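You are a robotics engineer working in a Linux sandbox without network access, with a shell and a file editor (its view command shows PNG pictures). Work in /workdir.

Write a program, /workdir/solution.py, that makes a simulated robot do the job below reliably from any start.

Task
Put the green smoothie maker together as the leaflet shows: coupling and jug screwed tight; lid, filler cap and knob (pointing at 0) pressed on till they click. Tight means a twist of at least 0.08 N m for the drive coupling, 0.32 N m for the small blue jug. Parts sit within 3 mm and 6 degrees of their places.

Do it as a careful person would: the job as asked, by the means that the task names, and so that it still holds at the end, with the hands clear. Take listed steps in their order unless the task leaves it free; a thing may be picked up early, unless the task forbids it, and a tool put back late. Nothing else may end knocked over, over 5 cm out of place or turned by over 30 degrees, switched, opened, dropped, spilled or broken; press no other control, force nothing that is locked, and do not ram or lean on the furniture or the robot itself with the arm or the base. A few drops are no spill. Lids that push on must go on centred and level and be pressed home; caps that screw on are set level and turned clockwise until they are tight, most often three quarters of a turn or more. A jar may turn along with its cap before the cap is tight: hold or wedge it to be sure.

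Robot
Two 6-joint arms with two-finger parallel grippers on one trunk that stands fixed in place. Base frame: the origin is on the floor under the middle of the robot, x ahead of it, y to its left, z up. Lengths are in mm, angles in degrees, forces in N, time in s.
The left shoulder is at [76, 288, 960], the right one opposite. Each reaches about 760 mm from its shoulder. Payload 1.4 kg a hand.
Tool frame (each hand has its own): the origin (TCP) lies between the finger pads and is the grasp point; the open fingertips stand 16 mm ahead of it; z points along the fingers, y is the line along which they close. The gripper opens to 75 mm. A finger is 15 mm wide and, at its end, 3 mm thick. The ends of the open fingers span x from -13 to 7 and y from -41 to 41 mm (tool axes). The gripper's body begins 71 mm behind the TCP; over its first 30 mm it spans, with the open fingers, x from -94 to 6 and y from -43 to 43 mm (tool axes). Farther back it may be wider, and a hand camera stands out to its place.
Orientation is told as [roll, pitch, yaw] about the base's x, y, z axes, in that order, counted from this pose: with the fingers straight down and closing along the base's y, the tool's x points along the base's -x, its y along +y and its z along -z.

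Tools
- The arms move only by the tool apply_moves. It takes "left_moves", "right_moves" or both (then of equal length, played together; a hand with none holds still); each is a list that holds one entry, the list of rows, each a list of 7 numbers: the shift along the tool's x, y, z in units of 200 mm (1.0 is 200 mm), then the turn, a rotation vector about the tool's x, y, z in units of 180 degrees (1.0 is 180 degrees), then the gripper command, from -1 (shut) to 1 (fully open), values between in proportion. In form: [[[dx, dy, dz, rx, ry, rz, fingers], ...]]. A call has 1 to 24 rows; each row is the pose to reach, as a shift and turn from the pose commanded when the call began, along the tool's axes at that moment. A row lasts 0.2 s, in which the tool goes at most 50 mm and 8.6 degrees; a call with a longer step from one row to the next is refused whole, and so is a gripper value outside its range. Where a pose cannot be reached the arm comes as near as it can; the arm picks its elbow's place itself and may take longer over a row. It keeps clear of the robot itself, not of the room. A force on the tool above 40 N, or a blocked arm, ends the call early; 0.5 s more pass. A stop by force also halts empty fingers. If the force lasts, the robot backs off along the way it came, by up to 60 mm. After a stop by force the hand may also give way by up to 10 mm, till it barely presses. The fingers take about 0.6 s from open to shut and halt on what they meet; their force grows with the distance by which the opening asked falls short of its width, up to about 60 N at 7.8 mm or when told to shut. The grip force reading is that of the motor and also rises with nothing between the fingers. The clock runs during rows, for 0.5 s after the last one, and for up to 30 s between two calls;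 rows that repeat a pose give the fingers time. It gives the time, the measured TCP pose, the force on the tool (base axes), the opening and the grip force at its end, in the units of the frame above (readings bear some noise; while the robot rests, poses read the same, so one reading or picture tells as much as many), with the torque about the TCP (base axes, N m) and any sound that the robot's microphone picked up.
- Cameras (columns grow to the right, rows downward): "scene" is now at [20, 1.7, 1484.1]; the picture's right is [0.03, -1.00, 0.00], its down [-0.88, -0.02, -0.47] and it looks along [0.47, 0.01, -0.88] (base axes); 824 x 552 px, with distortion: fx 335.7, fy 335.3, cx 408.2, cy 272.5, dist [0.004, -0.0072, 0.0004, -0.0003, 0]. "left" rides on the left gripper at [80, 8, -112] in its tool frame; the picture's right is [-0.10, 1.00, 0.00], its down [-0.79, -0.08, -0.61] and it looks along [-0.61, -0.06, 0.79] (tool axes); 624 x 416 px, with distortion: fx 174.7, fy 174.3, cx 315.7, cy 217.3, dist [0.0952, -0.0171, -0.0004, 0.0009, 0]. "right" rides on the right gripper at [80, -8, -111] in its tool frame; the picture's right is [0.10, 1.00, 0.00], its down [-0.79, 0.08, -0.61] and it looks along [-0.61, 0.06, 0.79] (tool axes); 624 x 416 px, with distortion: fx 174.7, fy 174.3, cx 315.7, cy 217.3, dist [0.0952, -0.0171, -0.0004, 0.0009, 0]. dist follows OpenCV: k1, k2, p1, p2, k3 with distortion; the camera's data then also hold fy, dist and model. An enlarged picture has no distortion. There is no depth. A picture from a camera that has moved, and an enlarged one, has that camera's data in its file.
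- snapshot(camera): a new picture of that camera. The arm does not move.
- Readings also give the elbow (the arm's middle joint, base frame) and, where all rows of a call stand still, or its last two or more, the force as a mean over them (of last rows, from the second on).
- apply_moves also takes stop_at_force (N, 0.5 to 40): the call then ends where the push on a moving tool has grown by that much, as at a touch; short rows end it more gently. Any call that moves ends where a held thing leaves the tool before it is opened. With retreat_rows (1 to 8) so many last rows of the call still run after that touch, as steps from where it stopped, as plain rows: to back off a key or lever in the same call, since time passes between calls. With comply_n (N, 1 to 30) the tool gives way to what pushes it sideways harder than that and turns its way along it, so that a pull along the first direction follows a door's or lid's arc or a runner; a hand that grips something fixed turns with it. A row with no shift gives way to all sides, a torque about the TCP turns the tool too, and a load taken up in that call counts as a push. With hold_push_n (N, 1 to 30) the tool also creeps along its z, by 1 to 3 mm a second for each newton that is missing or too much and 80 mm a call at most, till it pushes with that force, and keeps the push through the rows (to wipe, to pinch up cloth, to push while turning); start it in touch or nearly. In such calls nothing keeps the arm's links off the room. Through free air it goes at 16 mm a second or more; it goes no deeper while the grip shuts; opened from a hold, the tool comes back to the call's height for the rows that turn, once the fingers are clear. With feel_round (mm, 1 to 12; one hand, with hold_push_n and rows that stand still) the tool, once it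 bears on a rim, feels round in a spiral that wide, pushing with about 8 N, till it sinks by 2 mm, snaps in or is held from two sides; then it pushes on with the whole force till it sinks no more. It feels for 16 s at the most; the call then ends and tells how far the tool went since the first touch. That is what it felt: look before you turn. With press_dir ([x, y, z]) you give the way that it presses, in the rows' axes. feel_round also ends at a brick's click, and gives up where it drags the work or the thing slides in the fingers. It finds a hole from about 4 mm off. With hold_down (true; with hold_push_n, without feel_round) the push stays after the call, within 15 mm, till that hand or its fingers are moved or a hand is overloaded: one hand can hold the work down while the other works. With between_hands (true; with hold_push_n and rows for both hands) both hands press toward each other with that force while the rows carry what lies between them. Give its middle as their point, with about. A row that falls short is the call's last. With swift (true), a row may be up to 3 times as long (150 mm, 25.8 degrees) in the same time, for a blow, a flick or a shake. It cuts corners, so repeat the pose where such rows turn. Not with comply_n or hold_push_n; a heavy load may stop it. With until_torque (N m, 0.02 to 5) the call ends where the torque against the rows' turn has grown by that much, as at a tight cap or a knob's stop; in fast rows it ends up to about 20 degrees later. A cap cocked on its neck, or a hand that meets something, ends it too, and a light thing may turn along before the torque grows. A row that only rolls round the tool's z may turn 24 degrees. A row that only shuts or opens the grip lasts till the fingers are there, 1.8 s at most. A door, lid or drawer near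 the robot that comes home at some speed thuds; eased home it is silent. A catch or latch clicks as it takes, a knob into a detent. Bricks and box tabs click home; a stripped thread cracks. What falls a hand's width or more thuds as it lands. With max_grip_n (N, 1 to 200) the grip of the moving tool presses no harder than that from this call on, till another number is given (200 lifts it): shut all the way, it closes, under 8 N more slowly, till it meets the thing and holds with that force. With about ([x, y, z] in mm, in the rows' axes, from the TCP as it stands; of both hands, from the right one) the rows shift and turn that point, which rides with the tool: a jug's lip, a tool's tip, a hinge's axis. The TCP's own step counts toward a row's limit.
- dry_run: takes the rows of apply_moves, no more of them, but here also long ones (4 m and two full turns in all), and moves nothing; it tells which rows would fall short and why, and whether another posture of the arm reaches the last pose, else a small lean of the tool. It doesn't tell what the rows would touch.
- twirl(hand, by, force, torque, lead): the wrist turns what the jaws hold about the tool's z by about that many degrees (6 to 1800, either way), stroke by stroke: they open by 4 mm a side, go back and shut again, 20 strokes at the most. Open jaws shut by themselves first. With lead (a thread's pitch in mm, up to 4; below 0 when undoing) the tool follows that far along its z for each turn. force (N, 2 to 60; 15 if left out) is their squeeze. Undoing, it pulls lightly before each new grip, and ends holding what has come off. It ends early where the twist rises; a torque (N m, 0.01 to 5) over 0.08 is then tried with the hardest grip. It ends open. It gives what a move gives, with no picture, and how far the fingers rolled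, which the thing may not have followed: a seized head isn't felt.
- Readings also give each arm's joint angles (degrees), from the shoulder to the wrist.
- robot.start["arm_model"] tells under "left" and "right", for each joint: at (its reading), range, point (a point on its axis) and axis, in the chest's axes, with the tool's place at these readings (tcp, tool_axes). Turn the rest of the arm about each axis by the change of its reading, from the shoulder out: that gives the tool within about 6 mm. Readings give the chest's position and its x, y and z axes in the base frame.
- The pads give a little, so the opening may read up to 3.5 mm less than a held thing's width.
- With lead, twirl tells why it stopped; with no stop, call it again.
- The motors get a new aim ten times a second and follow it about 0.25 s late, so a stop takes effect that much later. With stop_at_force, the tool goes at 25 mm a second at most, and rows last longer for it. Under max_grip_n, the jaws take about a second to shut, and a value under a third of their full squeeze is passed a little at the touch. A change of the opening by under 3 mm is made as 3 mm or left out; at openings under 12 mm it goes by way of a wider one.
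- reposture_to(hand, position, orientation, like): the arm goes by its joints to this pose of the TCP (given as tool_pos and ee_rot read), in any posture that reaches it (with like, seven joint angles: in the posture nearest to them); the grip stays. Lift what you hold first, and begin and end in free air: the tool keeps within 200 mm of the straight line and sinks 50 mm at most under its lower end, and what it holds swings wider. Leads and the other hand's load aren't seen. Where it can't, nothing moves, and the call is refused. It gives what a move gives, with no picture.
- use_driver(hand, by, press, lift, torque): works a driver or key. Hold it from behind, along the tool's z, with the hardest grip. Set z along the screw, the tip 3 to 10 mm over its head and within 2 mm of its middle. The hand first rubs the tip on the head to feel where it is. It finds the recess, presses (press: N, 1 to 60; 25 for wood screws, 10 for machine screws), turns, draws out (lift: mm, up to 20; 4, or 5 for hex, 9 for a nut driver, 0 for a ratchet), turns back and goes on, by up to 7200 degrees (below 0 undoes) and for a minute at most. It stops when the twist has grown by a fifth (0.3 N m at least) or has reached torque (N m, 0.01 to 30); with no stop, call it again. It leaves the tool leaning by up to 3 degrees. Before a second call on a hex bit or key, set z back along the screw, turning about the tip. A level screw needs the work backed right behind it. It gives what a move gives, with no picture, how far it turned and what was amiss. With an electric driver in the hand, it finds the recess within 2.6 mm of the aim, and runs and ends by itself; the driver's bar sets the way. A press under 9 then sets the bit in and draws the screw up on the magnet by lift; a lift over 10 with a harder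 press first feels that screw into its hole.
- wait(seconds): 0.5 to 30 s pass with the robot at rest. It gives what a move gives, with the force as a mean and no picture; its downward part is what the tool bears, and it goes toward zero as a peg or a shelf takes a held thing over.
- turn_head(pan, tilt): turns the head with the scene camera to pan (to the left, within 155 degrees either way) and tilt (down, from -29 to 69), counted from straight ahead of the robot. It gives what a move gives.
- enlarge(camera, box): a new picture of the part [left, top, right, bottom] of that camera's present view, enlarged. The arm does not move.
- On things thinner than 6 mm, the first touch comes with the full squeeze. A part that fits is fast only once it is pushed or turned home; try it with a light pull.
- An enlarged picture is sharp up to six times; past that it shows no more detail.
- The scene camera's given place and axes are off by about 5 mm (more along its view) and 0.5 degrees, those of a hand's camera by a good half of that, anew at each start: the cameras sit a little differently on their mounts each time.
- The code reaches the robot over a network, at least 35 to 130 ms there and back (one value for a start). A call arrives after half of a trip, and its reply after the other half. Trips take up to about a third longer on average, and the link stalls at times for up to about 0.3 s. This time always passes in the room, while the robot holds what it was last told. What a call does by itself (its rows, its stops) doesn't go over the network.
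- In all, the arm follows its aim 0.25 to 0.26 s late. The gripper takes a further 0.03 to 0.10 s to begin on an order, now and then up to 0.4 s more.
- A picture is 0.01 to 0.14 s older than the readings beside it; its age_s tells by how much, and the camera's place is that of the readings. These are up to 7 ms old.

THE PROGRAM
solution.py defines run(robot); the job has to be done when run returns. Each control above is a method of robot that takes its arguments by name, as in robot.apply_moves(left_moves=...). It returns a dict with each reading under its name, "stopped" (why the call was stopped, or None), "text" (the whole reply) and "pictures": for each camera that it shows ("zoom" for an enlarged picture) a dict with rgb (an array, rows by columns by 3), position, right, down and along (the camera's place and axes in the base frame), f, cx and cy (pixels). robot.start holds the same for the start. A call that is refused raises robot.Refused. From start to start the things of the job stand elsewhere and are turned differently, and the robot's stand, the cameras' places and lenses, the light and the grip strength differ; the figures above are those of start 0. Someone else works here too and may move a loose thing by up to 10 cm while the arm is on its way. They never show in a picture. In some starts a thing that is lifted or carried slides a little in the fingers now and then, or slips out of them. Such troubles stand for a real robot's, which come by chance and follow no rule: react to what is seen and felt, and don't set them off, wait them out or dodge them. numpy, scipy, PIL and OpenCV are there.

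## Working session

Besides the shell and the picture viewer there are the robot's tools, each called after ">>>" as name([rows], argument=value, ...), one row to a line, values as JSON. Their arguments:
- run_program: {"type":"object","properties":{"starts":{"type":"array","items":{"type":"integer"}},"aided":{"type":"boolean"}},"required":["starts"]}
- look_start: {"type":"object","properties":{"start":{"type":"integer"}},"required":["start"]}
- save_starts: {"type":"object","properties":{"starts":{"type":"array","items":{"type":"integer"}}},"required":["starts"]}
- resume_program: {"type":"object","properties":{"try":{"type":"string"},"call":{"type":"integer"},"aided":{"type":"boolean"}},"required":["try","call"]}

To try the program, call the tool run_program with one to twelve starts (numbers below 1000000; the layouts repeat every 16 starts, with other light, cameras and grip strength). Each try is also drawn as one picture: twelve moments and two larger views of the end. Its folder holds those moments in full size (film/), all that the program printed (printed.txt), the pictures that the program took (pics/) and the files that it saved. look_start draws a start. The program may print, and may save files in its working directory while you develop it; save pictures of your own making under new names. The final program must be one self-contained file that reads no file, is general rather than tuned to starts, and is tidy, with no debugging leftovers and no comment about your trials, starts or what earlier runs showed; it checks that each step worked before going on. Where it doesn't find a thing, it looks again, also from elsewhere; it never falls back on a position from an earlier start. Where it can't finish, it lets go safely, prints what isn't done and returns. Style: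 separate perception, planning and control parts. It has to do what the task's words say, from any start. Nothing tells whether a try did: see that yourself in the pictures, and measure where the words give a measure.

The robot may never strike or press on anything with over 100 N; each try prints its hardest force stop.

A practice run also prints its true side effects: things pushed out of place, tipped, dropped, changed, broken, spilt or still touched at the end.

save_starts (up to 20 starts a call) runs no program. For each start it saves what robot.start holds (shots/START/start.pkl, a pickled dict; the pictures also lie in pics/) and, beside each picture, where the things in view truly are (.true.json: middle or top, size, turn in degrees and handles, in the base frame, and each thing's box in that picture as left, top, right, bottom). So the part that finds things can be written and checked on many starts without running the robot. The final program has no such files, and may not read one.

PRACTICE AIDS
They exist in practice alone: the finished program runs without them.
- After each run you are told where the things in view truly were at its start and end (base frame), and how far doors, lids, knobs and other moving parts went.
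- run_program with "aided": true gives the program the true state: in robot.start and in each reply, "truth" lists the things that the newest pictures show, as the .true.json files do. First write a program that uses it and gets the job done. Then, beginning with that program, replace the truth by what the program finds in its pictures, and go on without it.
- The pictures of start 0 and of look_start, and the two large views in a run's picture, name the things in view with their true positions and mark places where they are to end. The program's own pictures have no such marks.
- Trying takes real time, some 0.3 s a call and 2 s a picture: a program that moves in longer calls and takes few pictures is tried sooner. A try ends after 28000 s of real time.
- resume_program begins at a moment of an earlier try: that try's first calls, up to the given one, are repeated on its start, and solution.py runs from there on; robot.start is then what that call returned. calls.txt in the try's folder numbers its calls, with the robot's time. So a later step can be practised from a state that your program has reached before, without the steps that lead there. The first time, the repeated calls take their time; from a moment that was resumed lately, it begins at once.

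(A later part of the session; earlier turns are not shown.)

```bash
cd /workdir && cat src/i_hand.py
```

```text
# =============================================================================
# Control: what a hand does with the things
# =============================================================================

# A thread is near its end where it resists with the first torque (N m), and at its stop where it resists with the second.
# Both lie well above what is asked, as the joints' friction is in them.
THREADS = {"coupling": (0.22, 0.36), "jug": (0.45, 0.8)}


class Hand:
    """Takes, carries, sets in, turns and presses parts with one arm, checking by its camera."""

    VANTAGES = ((0, 35, 70, 95), (0, 15, 120, 110), (40, 30, 40, 75), (-40, 30, 40, 75), (0, 55, 0, 80))
    LOOKOUTS = ((285, 190, 935, -10), (360, 340, 960, 5), (420, 90, 1000, 10), (520, 300, 980, 25))

    def __init__(self, robot, name, scene):
        self.arm, self.scene = Arm(robot, name), scene
        self.planner = Planner(self.arm.calibration)
        self.mount_known = self.calibrated = False
        self.part = self.home = self.grip = self.grasp = None

    @property
    def part_pose(self):
        return self.arm.pose @ self.scene.held[self.part]

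    @property
    def spheres(self):
        spheres = hand_spheres(max(self.arm.opening, self.arm.width), self.arm.side)
        return np.vstack([spheres, part_spheres(self.part, self.scene.held[self.part])]) if self.part else spheres

    def travel(self, pose):
        self.arm.move(*self.planner.route(self.arm.pose, pose, self.spheres, self.scene.around()), pose)

    def park(self):
        pose = Pose([230, 430 * self.arm.side, 1000], tool_axes(0, 0))
        if self.arm.pose.gap(pose)[0] > 30:
            self.travel(pose)

    # ---- looking ----

    def inspect(self, name, *spheres, **options):
        return self.scene.inspect(self.arm, name, *spheres, **options)

    def locate(self, name, **options):
        """Finds a thing anew; the coupling on its shaft is found by the collar round it."""
        if name != "coupling" or name not in self.scene.mounted:
            return self.inspect(name, **options)
        self.inspect(*COLLAR, **options)
        return self.scene.things[name]

    def calibrate(self, vantages=VANTAGES):
        """Looks at the fingers and, from several sides, at the base to learn where the hand truly is."""
        calibration = self.arm.calibration
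        calibration.add_landmark(self.scene.things["base"])
        self.arm.opening, hits, misses = 75, 0, 0
        for vantage in vantages:
            pose = self.planner.vantage(self.scene.things["base"] @ (COLLAR_TOP * UP), *vantage, self.scene.around())
            if pose is None:
                continue
            self.travel(pose)
            if not self.mount_known:
                self.mount_known = calibration.fit_mount(self.arm.look(self.arm.pose.p, 48), self.arm.width)
            rough = len(calibration.sightings) < 2
            view, fit = self.scene.sight(self.arm, "base", reach=40 if rough else 16 if hits else 25, tilt=5 if rough else 3)
            if fit.quality > 0.75:
                calibration.note(view, fit)
                self.scene.update("base", calibration.landmark())
            hits, misses = hits + (fit.quality > 0.75), misses + (fit.quality <= 0.75)
            if misses > 1:
                break
        self.calibrated = len(calibration.sightings) > 2
        if misses > 1 or not (hits and self.calibrated):
            raise Trouble("the base is not where it was")

    def search(self, name):
        """Looks for a thing on the worktop from several places; tells whether it was found."""
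        known = {other: pose for other, pose in self.scene.around(name).items() if other in SHAPES}
        self.arm.opening = 75
        for x, y, z, lean in self.LOOKOUTS:
            lookout = Pose([x, y * self.arm.side, z], tool_axes(0, lean))
            if self.planner.margin(lookout) > 3 and room(self.spheres, [lookout], self.scene.around())[0] > 20:
                self.travel(lookout)
                pose = find(self.arm, self.arm.glance(), name, self.scene.shape(name, whole=True), known)
                if pose:
                    self.scene.discover(name, pose, lanes(self.arm, name, pose))
                    return True
        return False

    def examine(self, name, where_it_is):
        """Looks at a part on its seat, first from where the hand is if so asked, then from two sides.

        For each look it gives whether the host was seen and the part's pose as seen from the seat, or None.
        """
        shape, watch = SHAPES[name], SEATS[name].watch
        for swing in (None, 0, 35)[not where_it_is:]:
            if swing is not None:
                pose = self.planner.vantage(self.scene.seat(name) @ (shape.height * UP), swing, 25, 30 + 1.5 * shape.radius,
                                            45 + 0.1 * shape.height, self.scene.around())
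                if pose is None:
                    continue
                self.arm.opening = 75
                self.travel(pose)
            _, host = self.scene.sight(self.arm, *watch, reach=10 if swing is None else 22)
            if host.quality >= 0.7:
                self.scene.update(watch[0], host.pose)
            _, fit = self.scene.sight(self.arm, name, reach=6 if swing is None else 10, tilt=4)
            found = self.scene.seat(name).inv @ fit.pose if fit.quality >= self.scene.SURE else None
            log('examine', name, fp(found), self.arm.robot.tinfo(name), self.arm.robot.tinfo('base'))  # dev
            yield host.quality >= 0.7, found

    # ---- taking and letting go ----

    def approach(self, grip, grasp):
        """Brings the open hand over a thing and looks; tells whether it lies as it was thought to."""
        name, expected = grip.name, self.scene.things[grip.name]
        self.arm.opening = grip.opening
        pose = grip.pose(expected, *grasp).shifted(grip.way_off(expected, 14))
        self.travel(pose if name in self.scene.mounted and name != "base" else pose @ Pose((0, 0, -18)))
        try:
            found = self.locate(name, reach=25, tilt=4.0 if expected.toppled else max(2.0, expected.tilt))
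        except Trouble:
            self.scene.lose(name)
            raise
        return expected.gap(found)[0] < 12 and (name not in MARKED or abs(wrap(expected.yaw - found.yaw)) < 6)

    def seize(self, grip, plan):
        """Grips a thing. plan gives a grasp and an aim, or None; the aim is handed on, or None if there was no plan."""
        for _ in range(3):
            choice = plan()
            if choice is None:
                return None
            if self.approach(grip, choice[0]):
                break
        self.planner.failures.setdefault(grip, []).append(choice[0])
        self.close_on(grip, choice[0])
        self.planner.failures[grip].pop()
        return choice[1]

    def close_on(self, grip, grasp):
        """Lowers the open fingers round a thing that they are over and shuts them."""
        name, part = grip.name, self.scene.things[grip.name]
        hover, tilt = grip.pose(part, *grasp).shifted(grip.way_off(part, 6)), 4.0 if part.tilt > 3 else 1.5
        if hover.gap(self.arm.pose)[0] > 10:
            self.arm.move(hover)
            self.locate(name, tilt=tilt)
        pose = grip.pose(self.scene.things[name], *grasp)
        if self.planner.margin(pose) < -1:
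            raise Trouble(f"the {name} is out of reach")
        self.arm.move(pose.raised(3), step=7)
        self.arm.settle(pose.p)
        high = self.arm.pose.p[2] - pose.p[2]
        if name == "ring" and high > 2:
            # The inner finger stands on one of the rails that the ring lies on.
            log('rail', self.arm.pose.p - pose.p)  # dev
            pose = pose.shifted(3.5 * grasp[2] * heading(grasp[0] + 90))
            self.arm.settle(pose.raised(high + 0.5).p)
            self.arm.settle(pose.p)
        log('reach', name, self.arm.pose.p - pose.p)  # dev
        if self.arm.pose.gap(pose)[0] > 6:
            raise Trouble(f"the fingers do not get down to the {name}")
        self.arm.set_opening(0, max_grip_n=grip.force)
        if self.arm.width < 20 and not grip.wall:
            self.scene.lose(name)
            raise Trouble(f"the fingers have missed the {name}")
        self.home = self.locate(name, tilt=2 * tilt)
        self.part, self.grip, self.grasp = name, grip, grasp
        self.scene.held[name] = self.arm.pose.inv @ self.home

    def take(self, grip, plan):
        """Lifts a loose part as planned, see seize."""
        aim = self.seize(grip, plan)
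        if aim is not None:
            self.arm.bear_weight(self.scene.held[self.part] @ (top_of(self.part) / 2 * UP), grip.weight)
            self.arm.move(self.arm.pose.raised(25), step=10)
            self.check_hold()
        return aim

    def relocate(self, grip, plan):
        """Takes a loose part and sets it down elsewhere on the worktop, as planned."""
        place = self.take(grip, plan)
        if place is None:
            raise Trouble(f"the {grip.name} and its seat are not both within reach")
        self.put_down(place)

    def check_hold(self):
        """Finds where the part sits in the fingers; it may have slid in them or out of them."""
        for reach, tilt in ((8, 3), (16, 10)):
            _, fit = self.scene.sight(self.arm, self.part, reach=reach, tilt=tilt)
            if fit.quality >= self.scene.SURE:
                self.scene.held[self.part] = self.arm.pose.inv @ fit.pose
                return
        raise Trouble(f"the {self.part} has slipped")

    def lower(self):
        """Lets the held part down until it rests."""
        self.arm.dip(self.part_pose.p, 18)
        self.arm.bear_weight()

    def put_down(self, place):
        pose = place @ self.scene.held[self.part].inv
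        self.travel(pose.raised(20))
        self.arm.move(pose.raised(3), step=6)
        self.lower()
        self.scene.things[self.part] = place
        if place is not self.home:
            self.scene.lanes[self.part] = []
        self.let_go()

    def let_go(self, sweep=None):
        """Opens the fingers and draws them up off the part, after sweeping over it by that way if one is given."""
        name, part = self.part, self.part_pose
        self.scene.things[name] = part if part.toppled else upright(self.scene.things[name].p, part.yaw)
        self.forget_part()
        self.arm.relax()
        self.arm.set_opening(self.grip.opening)
        if sweep is not None:
            self.arm.move(self.arm.pose.shifted(sweep), step=3)
        self.arm.move(self.arm.pose.shifted(self.grip.way_off(part, 12)), step=10)

    def forget_part(self):
        del self.scene.held[self.part]
        self.part = None
        self.arm.bear_weight()

    def put_back(self):
        """Sets a loose part down where it came from; one that has caught on its seat stays there."""
        if self.part is None or self.part in self.scene.mounted:
            return
        if self.arm.emptied:
            self.scene.dropped(self.part, self.part_pose)
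            return self.forget_part()
        start = self.arm.pose
        self.arm.move(start.raised(16), step=5)
        if self.arm.pose.p[2] - start.p[2] < 7 and self.planner.margin(start.raised(16)) > 0:
            self.arm.move(start, step=5)
            self.scene.things[self.part] = self.part_pose
            self.scene.mounted.append(self.part)
        else:
            self.put_down(self.home)

    def release(self):
        """Opens the hand, whatever state it is in, and lifts it clear."""
        if self.part:
            return self.let_go()
        if self.arm.opening == 0:
            self.arm.set_opening(max(24, self.arm.width + 14))
        if room(self.spheres, [self.arm.pose], self.scene.around())[0] < 3:
            self.arm.move(self.arm.pose.raised(25), step=10)

    def pull(self, place):
        """Slides the base over the table to that pose by its collar, or by the foot that stands in the collar."""
        name = "foot" if "foot" in self.scene.mounted else "base"
        change = place @ self.scene.things["base"].inv
        if self.seize(GRIPS[name], lambda: self.planner.drag(name, self.scene, change)) is not None:
            base = self.scene.things["base"]
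            self.arm.move(change @ self.arm.pose, load=[*9 * unit(place.p - base.p), 0, 0, 0], step=10, turn=3)
            self.scene.update("base", upright(base.p + (self.part_pose.p - self.home.p) * [1, 1, 0],
                                              base.yaw + wrap(self.part_pose.yaw - self.home.yaw)))
            self.let_go()

    # ---- setting in ----

    def gauge(self, seat, keyed=False):
        """How far the held part is from its seat (x, y, z, yaw), by a picture of the host."""
        spec = SEATS[self.part]
        self.inspect(*spec.watch, reach=6)
        seat, part = self.scene.things[spec.host] @ seat, self.part_pose
        report(self, seat, 'gauge')  # dev
        return np.append(part.p - seat.p, wrap(part.yaw - seat.yaw) * keyed)

    def set_in(self, turn):
        """Carries the held part over its seat and steers it in."""
        name, spec = self.part, SEATS[self.part]
        seat = spec.pose @ upright((0, 0, 0), turn)
        far = unit(self.scene.held[name].inv.p * [-1, -1, 0])
        if spec.tip:
            seat = seat @ Pose().turned(spec.tip * np.cross(UP, far), SHAPES[name].radius * far).shifted(-1.5 * far)

        def over(rise):
            return (self.scene.things[spec.host] @ seat).raised(spec.entry + rise) @ self.scene.held[name].inv

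        clear = max(22.0, TABLE + COLLAR_TOP + 16 - self.scene.seat(name).p[2] - spec.entry)
        for rise in (clear, 22, 22):
            self.travel(over(rise))
            self.inspect(*spec.watch, reach=20)
            self.check_hold()
            if self.planner.margin(over(8)) < -1:
                raise Trouble(f"the seat of the {name} is out of reach")
            if self.arm.pose.gap(over(22))[0] < 12:
                break
        self.arm.move(over(8), step=8)
        self.steer(seat)
        if spec.tip:
            inward = self.part_pose.R @ far * [1, 1, 0]
            self.arm.nudge(self.arm.change_for(self.part_pose.p, 3 * inward), 2)
            self.arm.dip(self.part_pose.p, self.gauge(seat)[2] - 4.5)
        else:
            self.lower()
        self.scene.mount(name, turn)
        self.grasp = (bearing(self.arm.pose.R[:, 1]) - 90, *self.grasp[1:])
        if spec.tip:
            self.let_go(sweep=10 * inward)

    def steer(self, seat):
        """Lines the part up over its seat and lowers it until it has entered, aiming a little differently after each miss."""
        spec = SEATS[self.part]
        for count in range(14):
            if self.gauge(seat)[2] < spec.entry - 1.5:
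                return
            aside = 0.55 * spec.play * np.sqrt(count) * heading(180 + 137.5 * count) * [1.3, 0.8, 0]
            aside = rot_z(bearing(self.arm.pose.R[:, 1]) - 90) @ aside
            mouth = (self.scene.things[spec.host] @ seat @ upright((0, 0, 0), 1.2 * np.sin(2 * count))).shifted(spec.entry * UP + aside)
            self.line_up(mouth, spec)
            self.arm.dip(self.part_pose.p, self.part_pose.p[2] - mouth.p[2] + 3.5)
            self.check_hold()
        raise Trouble(f"the {self.part} does not go in")

    def line_up(self, mouth, spec):
        """Hovers with the held part and sets the wrist so that the shoulder alone will take it to the mouth of its seat."""
        for _ in range(12):
            part = self.part_pose
            askew = wrap(mouth.yaw - part.yaw) * bool(spec.period)
            step = [*(mouth.p - part.p), askew][:3 + (abs(askew) > 0.7)]
            change, rates = self.arm.change_for(part.p, step), self.arm.rates(part.p)
            high = -change[SHOULDER] * rates[2, SHOULDER]
            wrong = np.linalg.norm(change * rates[:2], axis=0) > spec.play / 2
            wrong[ROLL], wrong[SHOULDER] = len(step) > 3, high > 7
            log('line', np.round(change * np.linalg.norm(rates[:2], axis=0), 2)[3:], 'high %.1f' % high, wrong[1:] * 1)  # dev
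            if not wrong.any() or step[2] > 1.5:
                break
            wrong[SHOULDER] |= high < 1.5
            change[SHOULDER] = (3.5 - high) / rates[2, SHOULDER]
            self.arm.nudge(0.8 * change * wrong)

    def tuck_in(self, name):
        """Pushes a ring that hangs on the rim of its seat against the other side, from within, so that it drops in."""
        low = unit(self.scene.things[name].R[:, 2] * [1, 1, 0])
        offset = (self.scene.things[name].p - self.scene.seat(name).p) * [1, 1, 0]
        grasp, fingers = self.planner.tuck(name, self.scene, bearing(low)), Grip(name, 0, 0)
        self.arm.opening = GRIPS[name].opening
        self.travel(fingers.pose(self.scene.seat(name), *grasp).raised(40))
        self.inspect(*SEATS[name].watch, reach=20)
        self.arm.set_opening(0, max_grip_n=GRIPS[name].force)
        middle = fingers.pose(self.scene.seat(name), *grasp)
        within = middle.shifted(offset + 6 * low).raised(5)
        self.arm.move(within, step=8)
        self.arm.settle(within.p)
        self.arm.dip(self.arm.pose.p, 12)
        floor = middle.raised(self.arm.pose.p[2] - middle.p[2])
        log('tuck', grasp, low, offset, self.arm.pose.p - middle.p, self.arm.robot.tinfo(name))  # dev
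        self.arm.move(floor.shifted(23 * low), step=3, load=[*(2 * low - 1.5 * UP), 0, 0, 0])
        log('tuck end', self.arm.pose.p - middle.p, self.arm.robot.tinfo(name))  # dev
        self.arm.move(floor.shifted(10 * low).raised(3), floor.raised(35), step=7)

    # ---- fastening ----

    def take_hold(self, name, angle):
        """Grips a part on its seat, unless it is in the hand, so that it can be turned toward that angle."""
        if self.part is None:
            self.seize(GRIPS[name], lambda: (self.planner.stroke(name, self.scene, angle), angle))

    def leaning(self, pose, force):
        """The load that leans on the held part, through its axis as far as the grip allows."""
        axis = (pose @ self.scene.held[self.part]).p
        return pushing(pose, axis + (pose.p - axis) * (0.5 if self.grip.wall else 0.0), force)

    def press(self):
        """Presses the held part harder and harder until it clicks."""
        heard, rest = self.arm.clicks, self.arm.pose
        with suppress(Blocked):
            for force in range(8, 50, 4):
                self.arm.move(self.arm.pose.raised(-1), load=self.leaning(self.arm.pose, force))
                log('press', force, fp(self.part_pose), self.arm.robot.tinfo(self.part), self.arm.robot.tinfo('base'))  # dev
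                if self.arm.clicks > heard or self.arm.force[2] > 34:
                    break
        if self.arm.clicks > heard:
            self.scene.fastened.add(self.part)
        self.arm.move(rest)

    def twist(self, angle):
        """Turns the held part on its seat as far toward that angle as the arm can; tells how far that is."""
        free = abs(self.planner.free_way(self.part, self.scene, self.grasp, angle)) + 3
        angle = np.clip(angle, -free, free)
        self.turn_about(self.arm.pose, self.part_pose.p, 0, angle, 1.0)
        self.grasp = (self.grasp[0] + angle, *self.grasp[1:])
        return angle

    def turn_about(self, start, axis, begin, end, push):
        poses = [start.turned(a * UP, axis) for a in np.linspace(begin, end, int(abs(end - begin) / 3) + 2)[1:]]
        self.arm.move(*poses, load=self.leaning(poses[-1], push))

    def resistance(self, axis):
        """The torque (N m) against a clockwise turn about an upright axis."""
        return self.arm.torque[2] + np.cross(self.arm.pose.p - axis, self.arm.force)[2] / 1000

    def screw(self):
        """Turns the held part clockwise for one stroke; gives the angle at which it stopped, or infinity if it ran free.

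        Where the fingers or the base give way first, a firm resistance over four steps counts as a stop too.
        """
        start, axis, (firm, hard) = self.arm.pose, self.part_pose.p, THREADS[self.part]
        stroke = -self.planner.free_way(self.part, self.scene, self.grasp, -120)
        turned, torque, resisted = 0.0, firm, 0
        while turned < stroke:
            step = min(stroke - turned, 3.0 if torque > 0.7 * firm else 8.0)
            self.turn_about(start, axis, -turned, -turned - step, 2.0)
            turned, torque = turned + step, self.resistance(axis)
            if torque > hard:
                self.arm.rest()
                torque = self.resistance(axis)
            resisted = resisted + 1 if torque > firm else max(0, resisted - 1)
            log('turn %.0f' % turned, 'hand %.1f' % rot_vector(self.arm.pose.R @ start.R.T)[2], 'T %.2f' % torque, resisted, self.part_pose.p - axis, self.arm.robot.tinfo(self.part)[-30:], 'base %.0f' % self.arm.robot.true('base').yaw if self.arm.robot.true('base') else '')  # dev
            if torque > hard or resisted == 4:
                return turned
        return np.inf
```

```bash
cd /workdir && cat src/g_plan.py
```

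```text
# =============================================================================
# Planning: clearance, grasps and routes
# =============================================================================

# What each thing fills: tubes (inner radius, outer radius, bottom, top) and boxes (low corner, high corner).
BULK = {
    "base": ([(0, 63, 0, 55), (0, 57, 55, 82), (0, 50, 82, COLLAR_FLOOR), (COLLAR_IN, COLLAR_OUT, 90, COLLAR_TOP)],
             [((40, -43, 0), (134.5, 43, 34.5))]),
    "knob": ([(0, 16, 0, 18)], []),
    "coupling": ([(0, 15, 0, 12)], []),
    "foot": ([(0, 35, 0, FOOT_FLOOR), (31, 35, 0, 32)], [((-45, -7, 0), (45, 7, 10))]),
    "ring": ([(23, 30, 0, 4)], []),
    "jug": ([(26, 31, 0, 12), (26, 44, 12, 35), (42, 50, 35, 95), (49, 53, 95, 125), (52, 55, 125, 150)],
            [((48, -7, 46), (99, 7, 138))]),
    "lid": ([(0, 58, 0, 15), (18, 26, 0, 30)], []),
    "cap": ([(0, 22, 0, 28)], []),
    "robot": ([], [((-100, -450, 793), (PLATE_FRONT, 450, PLATE_TOP)),
                   ((0, 240, 850), (120, 360, 990)), ((0, -360, 850), (120, -240, 990))]),
    "table": ([], [((-2000, -2000, 0), (2000, 2000, TRAY))]),
}
HAND_BODY = np.array([(x, y, -88, 19) for x in (-78, -44, -10) for y in (-32, 0, 32)] + [(-44, 0, z, 38) for z in (-125, -165, -205)])
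SIGHT_LINE = np.linspace((16, 0, -15, 8), (72, 0, -100, 3), 6)


def top_of(name):
    return max(tube[3] for tube in BULK[name][0])


def clearance(spheres, things):
    """The least gap between spheres (..., n, 4) and the named things at their poses."""
    points, least = spheres[..., :3], np.inf
    for name, pose in things.items():
        local = pose.inv @ points
        flat = np.stack([np.hypot(local[..., 0], local[..., 1]), local[..., 2]], axis=-1)
        tubes, boxes = BULK[name]
        spans = [(flat, (r0 or -r1, z0), (r1, z1)) for r0, r1, z0, z1 in tubes] + [(local, *box) for box in boxes]
        for where, low, high in spans:
            outside = np.maximum(np.subtract(low, where), where - high)
            gap = np.linalg.norm(np.maximum(outside, 0), axis=-1) + np.minimum(outside.max(axis=-1), 0)
            least = np.minimum(least, (gap - spheres[..., 3]).min(axis=-1))
    return least


def hand_spheres(opening, side, tip_allowance=0.0):
    """Spheres (x, y, z, radius) that cover the hand, in the tool's frame."""
    spheres = []
    for back in (0, 7, 15, 24, 35, 48, 63, 80):
        radius = -tip_allowance * max(0, 1 - back / 30)
        for x in np.linspace(-7 - 0.9 * back, 7, 2 + back // 14):
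            for y in (opening / 2, opening / 2 + min(3 + 0.36 * back, 26)):
                spheres += [(x, y, 16 - back, radius), (x, -y, 16 - back, radius)]
    return np.array([*spheres, *HAND_BODY, (84, 8 * side, -117, 24), (45, 0, -130, 16)], float)


def part_spheres(name, held):
    """Points on the outside of a held part, in the tool's frame."""
    tubes, boxes = BULK[name]
    points = [r * heading(a) + z * UP for _, r, *ends in tubes for z in ends for a in range(0, 360, 30)]
    points += [corner for box in boxes for edge in box_edges(*box) for corner in edge]
    return np.hstack([held @ np.array(points), np.zeros((len(points), 1))])


def placed(spheres, poses):
    return np.array([np.hstack([pose @ spheres[:, :3], spheres[:, 3:]]) for pose in poses])


def room(spheres, poses, things):
    """The clearance of the hand's spheres at each pose."""
    return clearance(placed(spheres, poses), things)


class Grip:
    """How a part is taken, with the fingertips at that height: across its middle, or by its wall.

    The wall has that radius. The fingers come from the part's top (end 1) or, on a toppled part, from its bottom (end -1).
    Beyond the greatest lean the camera no longer sees the part's seat.
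    """

    def __init__(self, name, opening, height, weight=0.0, wall=0.0, force=200, greatest_lean=90, end=1):
        self.name, self.opening, self.height, self.weight = name, opening, height, weight
        self.wall, self.force, self.greatest_lean, self.end = wall, force, greatest_lean, end
        self.depth = top_of(name) - height if end > 0 else height

    def outward(self, part):
        """The way in which the fingers come off a part at that pose."""
        return self.end * part.R[:, 2] if part.toppled else UP

    def way_off(self, part, gap):
        """The shift that takes the fingertips off the part and leaves a gap."""
        return (self.depth + gap) * self.outward(part)

    def pose(self, part, yaw, lean, side=0, tip=0.0):
        """The tool's pose at a part, which may lie askew or is to be tipped with its far side down."""
        middle = part @ ((self.height + self.end * 0.2 * max(0, lean - 50)) * UP)
        axes, across = tool_axes(yaw, lean), side * self.wall * heading(yaw + 90)
        toe = axes @ [7 if lean >= 0 else -7, 0, 16]
        pose = Pose(middle + across - (axes @ [1, 0, 9]) * [1, 1, 0] - toe[2] * UP, axes)
        if part.tilt > 4.5:
            pose = pose.turned(rot_vector(rot_between(UP, self.end * part.R[:, 2])), middle)
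        return pose.turned(side * tip * heading(yaw), part.p - across) if tip else pose


GRIPS = {grip.name: grip for grip in (
    Grip("base", 32, COLLAR_FLOOR + 1, wall=40.4),
    Grip("knob", 44, 3),
    Grip("coupling", 46, 1.5),
    Grip("foot", 24, 22, weight=1.0, wall=33),
    Grip("ring", 16, -3, wall=26.25, force=15),
    Grip("jug", 40, 131, weight=2.0, wall=54, greatest_lean=40),
    Grip("lid", 72, 17.5, weight=0.6),
    Grip("cap", 62, 10.5),
)}
NECK = Grip("jug", 75, 10, weight=2.0, end=-1)
YAWS = np.arange(-180, 180, 5)
LEANS = np.arange(-45, 75, 5)


def awkwardness(lean):
    """The more the tool leans, the lower its camera gets."""
    return max(0, lean - 25) ** 2 / 400


class Planner:
    """Chooses grasps and routes for one arm."""

    def __init__(self, calibration):
        self.calibration, self.side = calibration, calibration.side
        self.failures = {}

    @property
    def linkage(self):
        return self.calibration.linkage

    def margin(self, pose):
        """How far the joints stay from their limits at a pose; below zero it is out of reach."""
        joints = self.linkage.inverse(pose) - self.calibration.offsets
        return min(np.min(joints - JOINT_LOW), np.min(JOINT_HIGH - joints))

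    def within_reach(self, pose):
        joints = self.linkage.inverse(pose, JOINT_LOW[ELBOW] + 3) - self.calibration.offsets
        return np.clip(joints, JOINT_LOW + 3, JOINT_HIGH - 3) + self.calibration.offsets

    def merits(self, grip, part, lean, side, things, rise=35.0, tip=0.0):
        """How good each of YAWS is for holding the part at that pose, with the camera seeing it; below zero it will not do."""
        poses, outward = [grip.pose(part, yaw, lean, side, tip) for yaw in YAWS], grip.outward(part)
        reach = np.array([min(self.margin(pose) - 5, self.margin(pose.shifted(rise * outward)) - 1) for pose in poses])
        merit = np.minimum(reach / 15, 1)
        near = np.flatnonzero(reach > 0)
        if len(near):
            spheres = placed(hand_spheres(grip.opening, self.side, 9), [poses[i] for i in near])
            withdrawn = clearance(spheres + [*40 * outward, 0], things if part.toppled else {"robot": Pose()})
            gap = (np.minimum(clearance(spheres, things), withdrawn) - 3) / 8
            merit[near] = np.minimum(merit[near], gap) * 0.6 + 0.4 * merit[near] * (gap > 0)
            if part.p[2] < TRAY + 50:
                screens = {other: pose for other, pose in things.items() if other not in (grip.name, "table")}
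                merit[near] *= np.where(room(SIGHT_LINE, [poses[i] for i in near], screens) > 0, 1, 0.2)
        straight = np.cos(np.radians(YAWS - bearing(part.p - self.linkage.root)))
        return np.where(merit > 0, merit + 0.1 * (1 + straight) + 0.15 * np.cos(np.radians(2 * lean - 30)), -1.0)

    def table(self, grip, part, things, leans=LEANS, **options):
        sides = (-1, 1) if grip.wall else (0,)
        return {(lean, side): self.merits(grip, part, lean, side, things, **options) for lean in leans for side in sides}

    def route(self, start, end, spheres, things):
        """Poses from start to end by way of the joints, raised as far as it takes to stay clear."""
        wanted = min(18.0, *room(spheres, [start, end], things)) - 1
        best, widest = None, -np.inf
        for level in np.arange(min(start.p[2], end.p[2]), 1130, 25):
            stations = [self.linkage.inverse(start)]
            stations += [self.within_reach(pose.raised(level - pose.p[2])) for pose in (start, end) if level > pose.p[2]]
            stations.append(self.linkage.inverse(end))
            path = [self.linkage.forward(joints) for a, b in zip(stations, stations[1:])
                    for joints in np.linspace(a, b, int(np.abs(b - a).max() / 4) + 2)[1:]]
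            gap = room(spheres, path, things).min()
            if gap > widest + 0.5:
                best, widest = path, gap
            if gap >= wanted:
                break
        return best

    def vantage(self, point, swing, lean, back, up, things):
        """A pose within easy reach from which the hand's camera sees a point below the fingers."""
        yaw = bearing(point - self.linkage.root) + swing
        for extra in range(0, 50, 5):
            for rise in (0, 40, 80):
                pose = Pose(point + (up + rise) * UP - (back + extra) * heading(yaw), tool_axes(yaw, lean + extra))
                if self.margin(pose) > 10 and room(hand_spheres(75, self.side), [pose], things)[0] > 25:
                    return pose
        return None

    def grasps(self, grip, scene, **options):
        """The merits of the grasps on a part where it is; those like one that has failed on it count less."""
        table = self.table(grip, scene.things[grip.name], scene.around(), **options)
        for failed_yaw, failed_lean, _ in self.failures.get(grip, ()):
            for (lean, _), merits in table.items():
                merits[(np.abs(wrap(YAWS - failed_yaw)) < 12) & (abs(lean - failed_lean) < 12) & (merits > 0)] *= 0.2
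        return table

    def pickings(self, name, scene):
        """The merits of the grasps in which a loose part can be taken, as nearly as can be within its lanes."""
        astray = np.zeros(len(YAWS))
        for toward, spread in scene.lanes.get(name, ()):
            astray = np.maximum(astray, np.abs(wrap(YAWS - toward, 180)) - spread)
        return narrowed(self.grasps(GRIPS[name], scene), *(lambda lean, most=most: astray <= most for most in (0, 5, 10, 20)))

    def seatings(self, name, scene):
        """The merits of the grasps in which a part can be set on its seat with the camera watching."""
        puts = self.table(GRIPS[name], scene.seat(name), scene.around(name), rise=25, tip=SEATS[name].tip)
        least = min([lean for (lean, _), put in puts.items() if put.max() > 0.3], default=90)
        return narrowed(puts, lambda lean: outlook(name, scene) & (lean <= max(least, GRIPS[name].greatest_lean)))

    def transfer(self, name, scene):
        """The grasp (yaw, lean, side) that suits both a part's place and its seat, and the part's turn on the seat; or None."""
        part, puts, period = scene.things[name], self.seatings(name, scene), SEATS[name].period
        if best_merit(puts) < 0:
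            raise Trouble(f"the seat of the {name} is out of reach")
        scores, grasps = common_grasps(self.pickings(name, scene), puts)
        turns = wrap(part.yaw - scene.seat(name).yaw + YAWS)
        scores[np.abs(misfit(turns, period)) > 2.6] = -np.inf
        best = scores.argmax()
        log('plan', name, scores[best], grasps[best], turns[best])  # dev
        return (grasps[best], turns[best] - misfit(turns[best], period)) if scores[best] > -4 else None

    def stopover(self, name, scene):
        """A grasp and a free place on the worktop, with the right turn, for a part that can't go straight to its seat; or None."""
        part, picks, seatings = scene.things[name], self.pickings(name, scene), self.seatings(name, scene)
        spots = [spot for spot in free_spots(name, scene)
                 if spot[0] > 230 + SHAPES[name].radius and np.hypot(*(spot - self.linkage.root)[:2]) < 570]
        if scene.on_worktop(name) and not scene.lanes.get(name):
            spots.append(np.append(scene.stands.get(name, part.p)[:2] if part.toppled else part.p[:2], TRAY))
        turns = part.yaw - scene.seat(name).yaw + YAWS[:, None] + YAWS
        choices = []
        while spots and len(choices) < 5 and best_merit(picks) > 0.1:
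            spot = min(spots, key=lambda spot: np.linalg.norm(spot - part.p))
            spots = [other for other in spots if np.linalg.norm(other - spot) > 15 + SHAPES[name].radius / 2]
            puts = self.table(GRIPS[name], upright(spot), scene.around(name))
            there, grasps = common_grasps(picks, puts, least=0.1)
            onward = minimum_filter1d(common_grasps(puts, seatings, least=0.15)[0], 5, mode="wrap")
            scores = (there[:, None] + onward - 0.1 * np.abs(misfit(turns, SEATS[name].period))).max(axis=1)
            best = scores.argmax()
            log('plan stop', name, spot, scores[best], grasps[best], YAWS[best])  # dev
            if np.isfinite(scores[best]):
                choices.append((scores[best] - 0.05 * len(choices), grasps[best], upright(spot, part.yaw + YAWS[best])))
        return max(choices, key=lambda choice: choice[0])[1:] if choices else None

    def turnabout(self, name, scene):
        """A grasp on the neck of the toppled jug, and where to lay it down with its mouth nearer to an arm; or None."""
        def remoteness(pose):
            return min(abs(np.hypot(*(pose @ (250 * UP) - Linkage(side).root)[:2]) - 330) for side in (-1, 1))

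        picks = {key: pick for key, pick in self.grasps(NECK, scene, leans=np.arange(-90, 91, 10)).items() if pick.max() > 0.2}
        places = [place for place in resting_places(name, scene) if remoteness(place) < remoteness(scene.things[name]) - 40
                  and np.hypot(*(place.p - self.linkage.root)[:2]) < 620]
        places.sort(key=lambda place: remoteness(place) + 0.3 * place.gap(scene.things[name])[0])
        for place in places if picks else ():
            puts = {key: self.merits(NECK, place, *key, scene.around(name)) for key in picks}
            merit, grasp = lasting_grasp(picks, puts, wrap(place.yaw - scene.things[name].yaw))
            if merit > 0.2:
                log('plan turn', merit, grasp, fp(place), bearing(place.R[:, 2]))  # dev
                return grasp, place
        return None

    def stroke(self, name, scene, angle):
        """The grasp from which a seated part can be turned farthest toward that angle."""
        part = scene.things[name]
        starts = self.grasps(GRIPS[name], scene, leans=LEANS[::2], rise=20)
        ways = self.table(GRIPS[name], part, scene.around(name), LEANS[::2], rise=10)
        best = (-np.inf,)
        for key, start in starts.items():
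            turn = np.minimum(free_turn(ways[key], int(np.sign(angle)) or 1), abs(angle))
            end = ways[key][(np.arange(len(YAWS)) + (np.sign(angle) * turn / 5).astype(int)) % len(YAWS)]
            score = (turn + 25 * (start + end)) * np.where(outlook(name, scene), 1, 0.2) - 40 * awkwardness(key[0])
            score[start <= 0] = -np.inf
            best = max(best, (score.max(), (YAWS[score.argmax()], *key)))
        log('stroke plan', name, best)  # dev
        if not np.isfinite(best[0]):
            raise Trouble(f"the {name} is out of reach")
        return best[1]

    def tuck(self, name, scene, toward):
        """The grasp that has the fingers at that side of a part on its seat."""
        scores = {(lean, side): np.where(merits > 0, merits - awkwardness(lean) + 4 * side * np.sin(np.radians(toward - YAWS)), 0)
                  for (lean, side), merits in self.seatings(name, scene).items()}
        key = max(scores, key=lambda key: scores[key].max())
        return (YAWS[scores[key].argmax()], *key)

    def drag(self, name, scene, change):
        """The grasp on the collar or the foot by which the base can be slid as asked, and that change; None if there is none."""
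        base, part = scene.things["base"], scene.things[name]
        there = {other: change @ pose if other in scene.mounted else pose for other, pose in scene.around().items()}
        starts, ends = self.table(GRIPS[name], part, scene.around()), self.table(GRIPS[name], change @ part, there)
        off_slot = (np.abs(wrap(YAWS - base.yaw, 180)) > 27) | (name != "base")
        merit, grasp = lasting_grasp({key: start * off_slot for key, start in starts.items()}, ends, change.yaw)
        return (grasp, change) if merit > 0 else None

    def free_way(self, name, scene, grasp, angle):
        """How far toward that angle the hand can turn a seated part that it holds at that yaw, lean and side."""
        yaw, lean, side = grasp
        merits = self.merits(GRIPS[name], scene.seat(name), lean, side, scene.around(name), rise=10)
        free = free_turn(merits, int(np.sign(angle)) or 1)[np.argmin(np.abs(wrap(YAWS - yaw)))]
        return np.sign(angle) * min(free, abs(angle))


def outlook(name, scene):
    """For each of YAWS, whether the camera has a good view of a part's seat."""
    toward, spread = SEATS[name].sector
    return np.abs(wrap(YAWS + 180 - scene.seat(name).yaw - toward)) <= spread


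def best_merit(table):
    return max(merits.max() for merits in table.values())


def narrowed(table, *rules):
    """A table of merits with only the yaws that a rule allows at each lean, by the first rule that leaves a good grasp."""
    for allowed in rules:
        kept = {key: np.where(allowed(key[0]), merits, -1.0) for key, merits in table.items()}
        if best_merit(kept) > 0.3:
            return kept
    return table


def misfit(turn, period):
    """By how much a part's turn on its seat is off the nearest one that fits."""
    return wrap(turn, period) if period else 0 * turn


def common_grasps(picks, puts, least=0.0):
    """For each of YAWS as the hand's turn on the way: the score of the best grasp that has merit in both tables, and that grasp."""
    keys = sorted(picks.keys() & puts.keys())
    ends = (np.arange(len(YAWS))[:, None] + YAWS // 5) % len(YAWS)
    scores = []
    for key in keys:
        pick, put = picks[key][:, None], puts[key][ends]
        both = np.minimum(pick, put)
        scores.append(np.where(both > least, both + 0.1 * (pick + put) - awkwardness(key[0]), -np.inf))
    scores = np.vstack(scores)
    return scores.max(axis=0), [(YAWS[row % len(YAWS)], *keys[row // len(YAWS)]) for row in scores.argmax(axis=0)]


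def lasting_grasp(starts, ends, turn):
    """The best grasp that has merit both before and after a turn about the upright, as (merit, grasp)."""
    merits = {key: np.minimum(starts[key], np.roll(ends[key], -round(turn / 5))) for key in starts}
    key = max(merits, key=lambda key: merits[key].max())
    return merits[key].max(), (YAWS[merits[key].argmax()], *key)


def free_turn(merits, way):
    """For each of YAWS, by how many degrees the hand can go on turning that way."""
    free = [np.roll(merits, -way * k) > 0.2 for k in range(1, 25)]
    return 5 * np.cumprod(free, axis=0).sum(axis=0)


def spots_between(places, stride):
    """Points of the worktop that lie between places which are known to be on it."""
    hull = cv2.convexHull(np.float32(places)[:, :2].copy())
    spots = WORKTOP[::stride, ::stride].reshape(-1, 3)
    return spots[[cv2.pointPolygonTest(hull, tuple(spot[:2]), True) > -stride for spot in spots]]


def free_spots(name, scene):
    """Places between those where things have stood that are level and leave room for a part."""
    spots = spots_between(scene.places, 4)
    stand, width = BULK[name][0][0][1], np.abs(part_spheres(name, Pose())[:, :2]).max()
    disc = np.vstack([circle(radius, int(radius)) for radius in np.arange(4, max(stand + 8, 35), 5)])
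    spheres = np.hstack([spots + top_of(name) / 2 * UP, np.full((len(spots), 1), width + 12)])
    return spots[scene.worktop.plain(spots[:, None] + disc).all(axis=1) & (clearance(spheres[:, None], scene.around(name, "table")) > 0)]


def resting_places(name, scene):
    """Poses on the worktop in which a toppled part lies clear of the other things."""
    part = scene.things[name]
    middle = part @ (top_of(name) / 2 * UP)
    shifts = (spots_between([*scene.places, middle], 13) - middle) * [1, 1, 0]
    places = [part.turned(turn * UP, middle).shifted(shift) for turn in range(-150, 151, 30) for shift in shifts]
    gaps = room(part_spheres(name, Pose()), places, scene.around(name, "table"))
    return [place for place, gap in zip(places, gaps) if gap > 15]


def handier_place(scene):
    """Where the base should be slid over the bare table so that both arms reach it well; None if it may stay."""
    base = scene.things["base"]
    left, right = Linkage(1).root, Linkage(-1).root
    wrists = SHAFT + 100 * np.array([heading(angle) for angle in (-74, 0, 74)])

    def stretch(pose):
        knob = np.linalg.norm((pose @ wrists - left)[:, :2], axis=1).min() + 45
        return max(500, knob * ("knob" not in scene.mounted), *(np.hypot(*(pose.p - root)[:2]) for root in (left, right)))

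    def cost(pose):
        distance, turn = base.gap(pose)
        return stretch(pose) + 0.1 * distance + 0.4 * turn

    if stretch(base) < 545:
        return None
    outline = [(x, y, 0) for x in range(50, 147, 4) for y in (-44, 44)] + [(146, y, 0) for y in range(-44, 45, 4)]
    outline = np.vstack([circle(62, 90), outline])
    places = [upright(base.p + distance * heading(direction), base.yaw + turn) for direction in range(100, 261, 4)
              for distance in range(8, 230, 4) for turn in (0, -10, 10, -25, 25)]
    for place in sorted(places, key=cost):
        if cost(place) > cost(base) - 15:
            return None
        if all(scene.worktop.bare(base.toward(place, share) @ outline).all() for share in np.linspace(1, 0.1, 19)):
            return place
    return None
```

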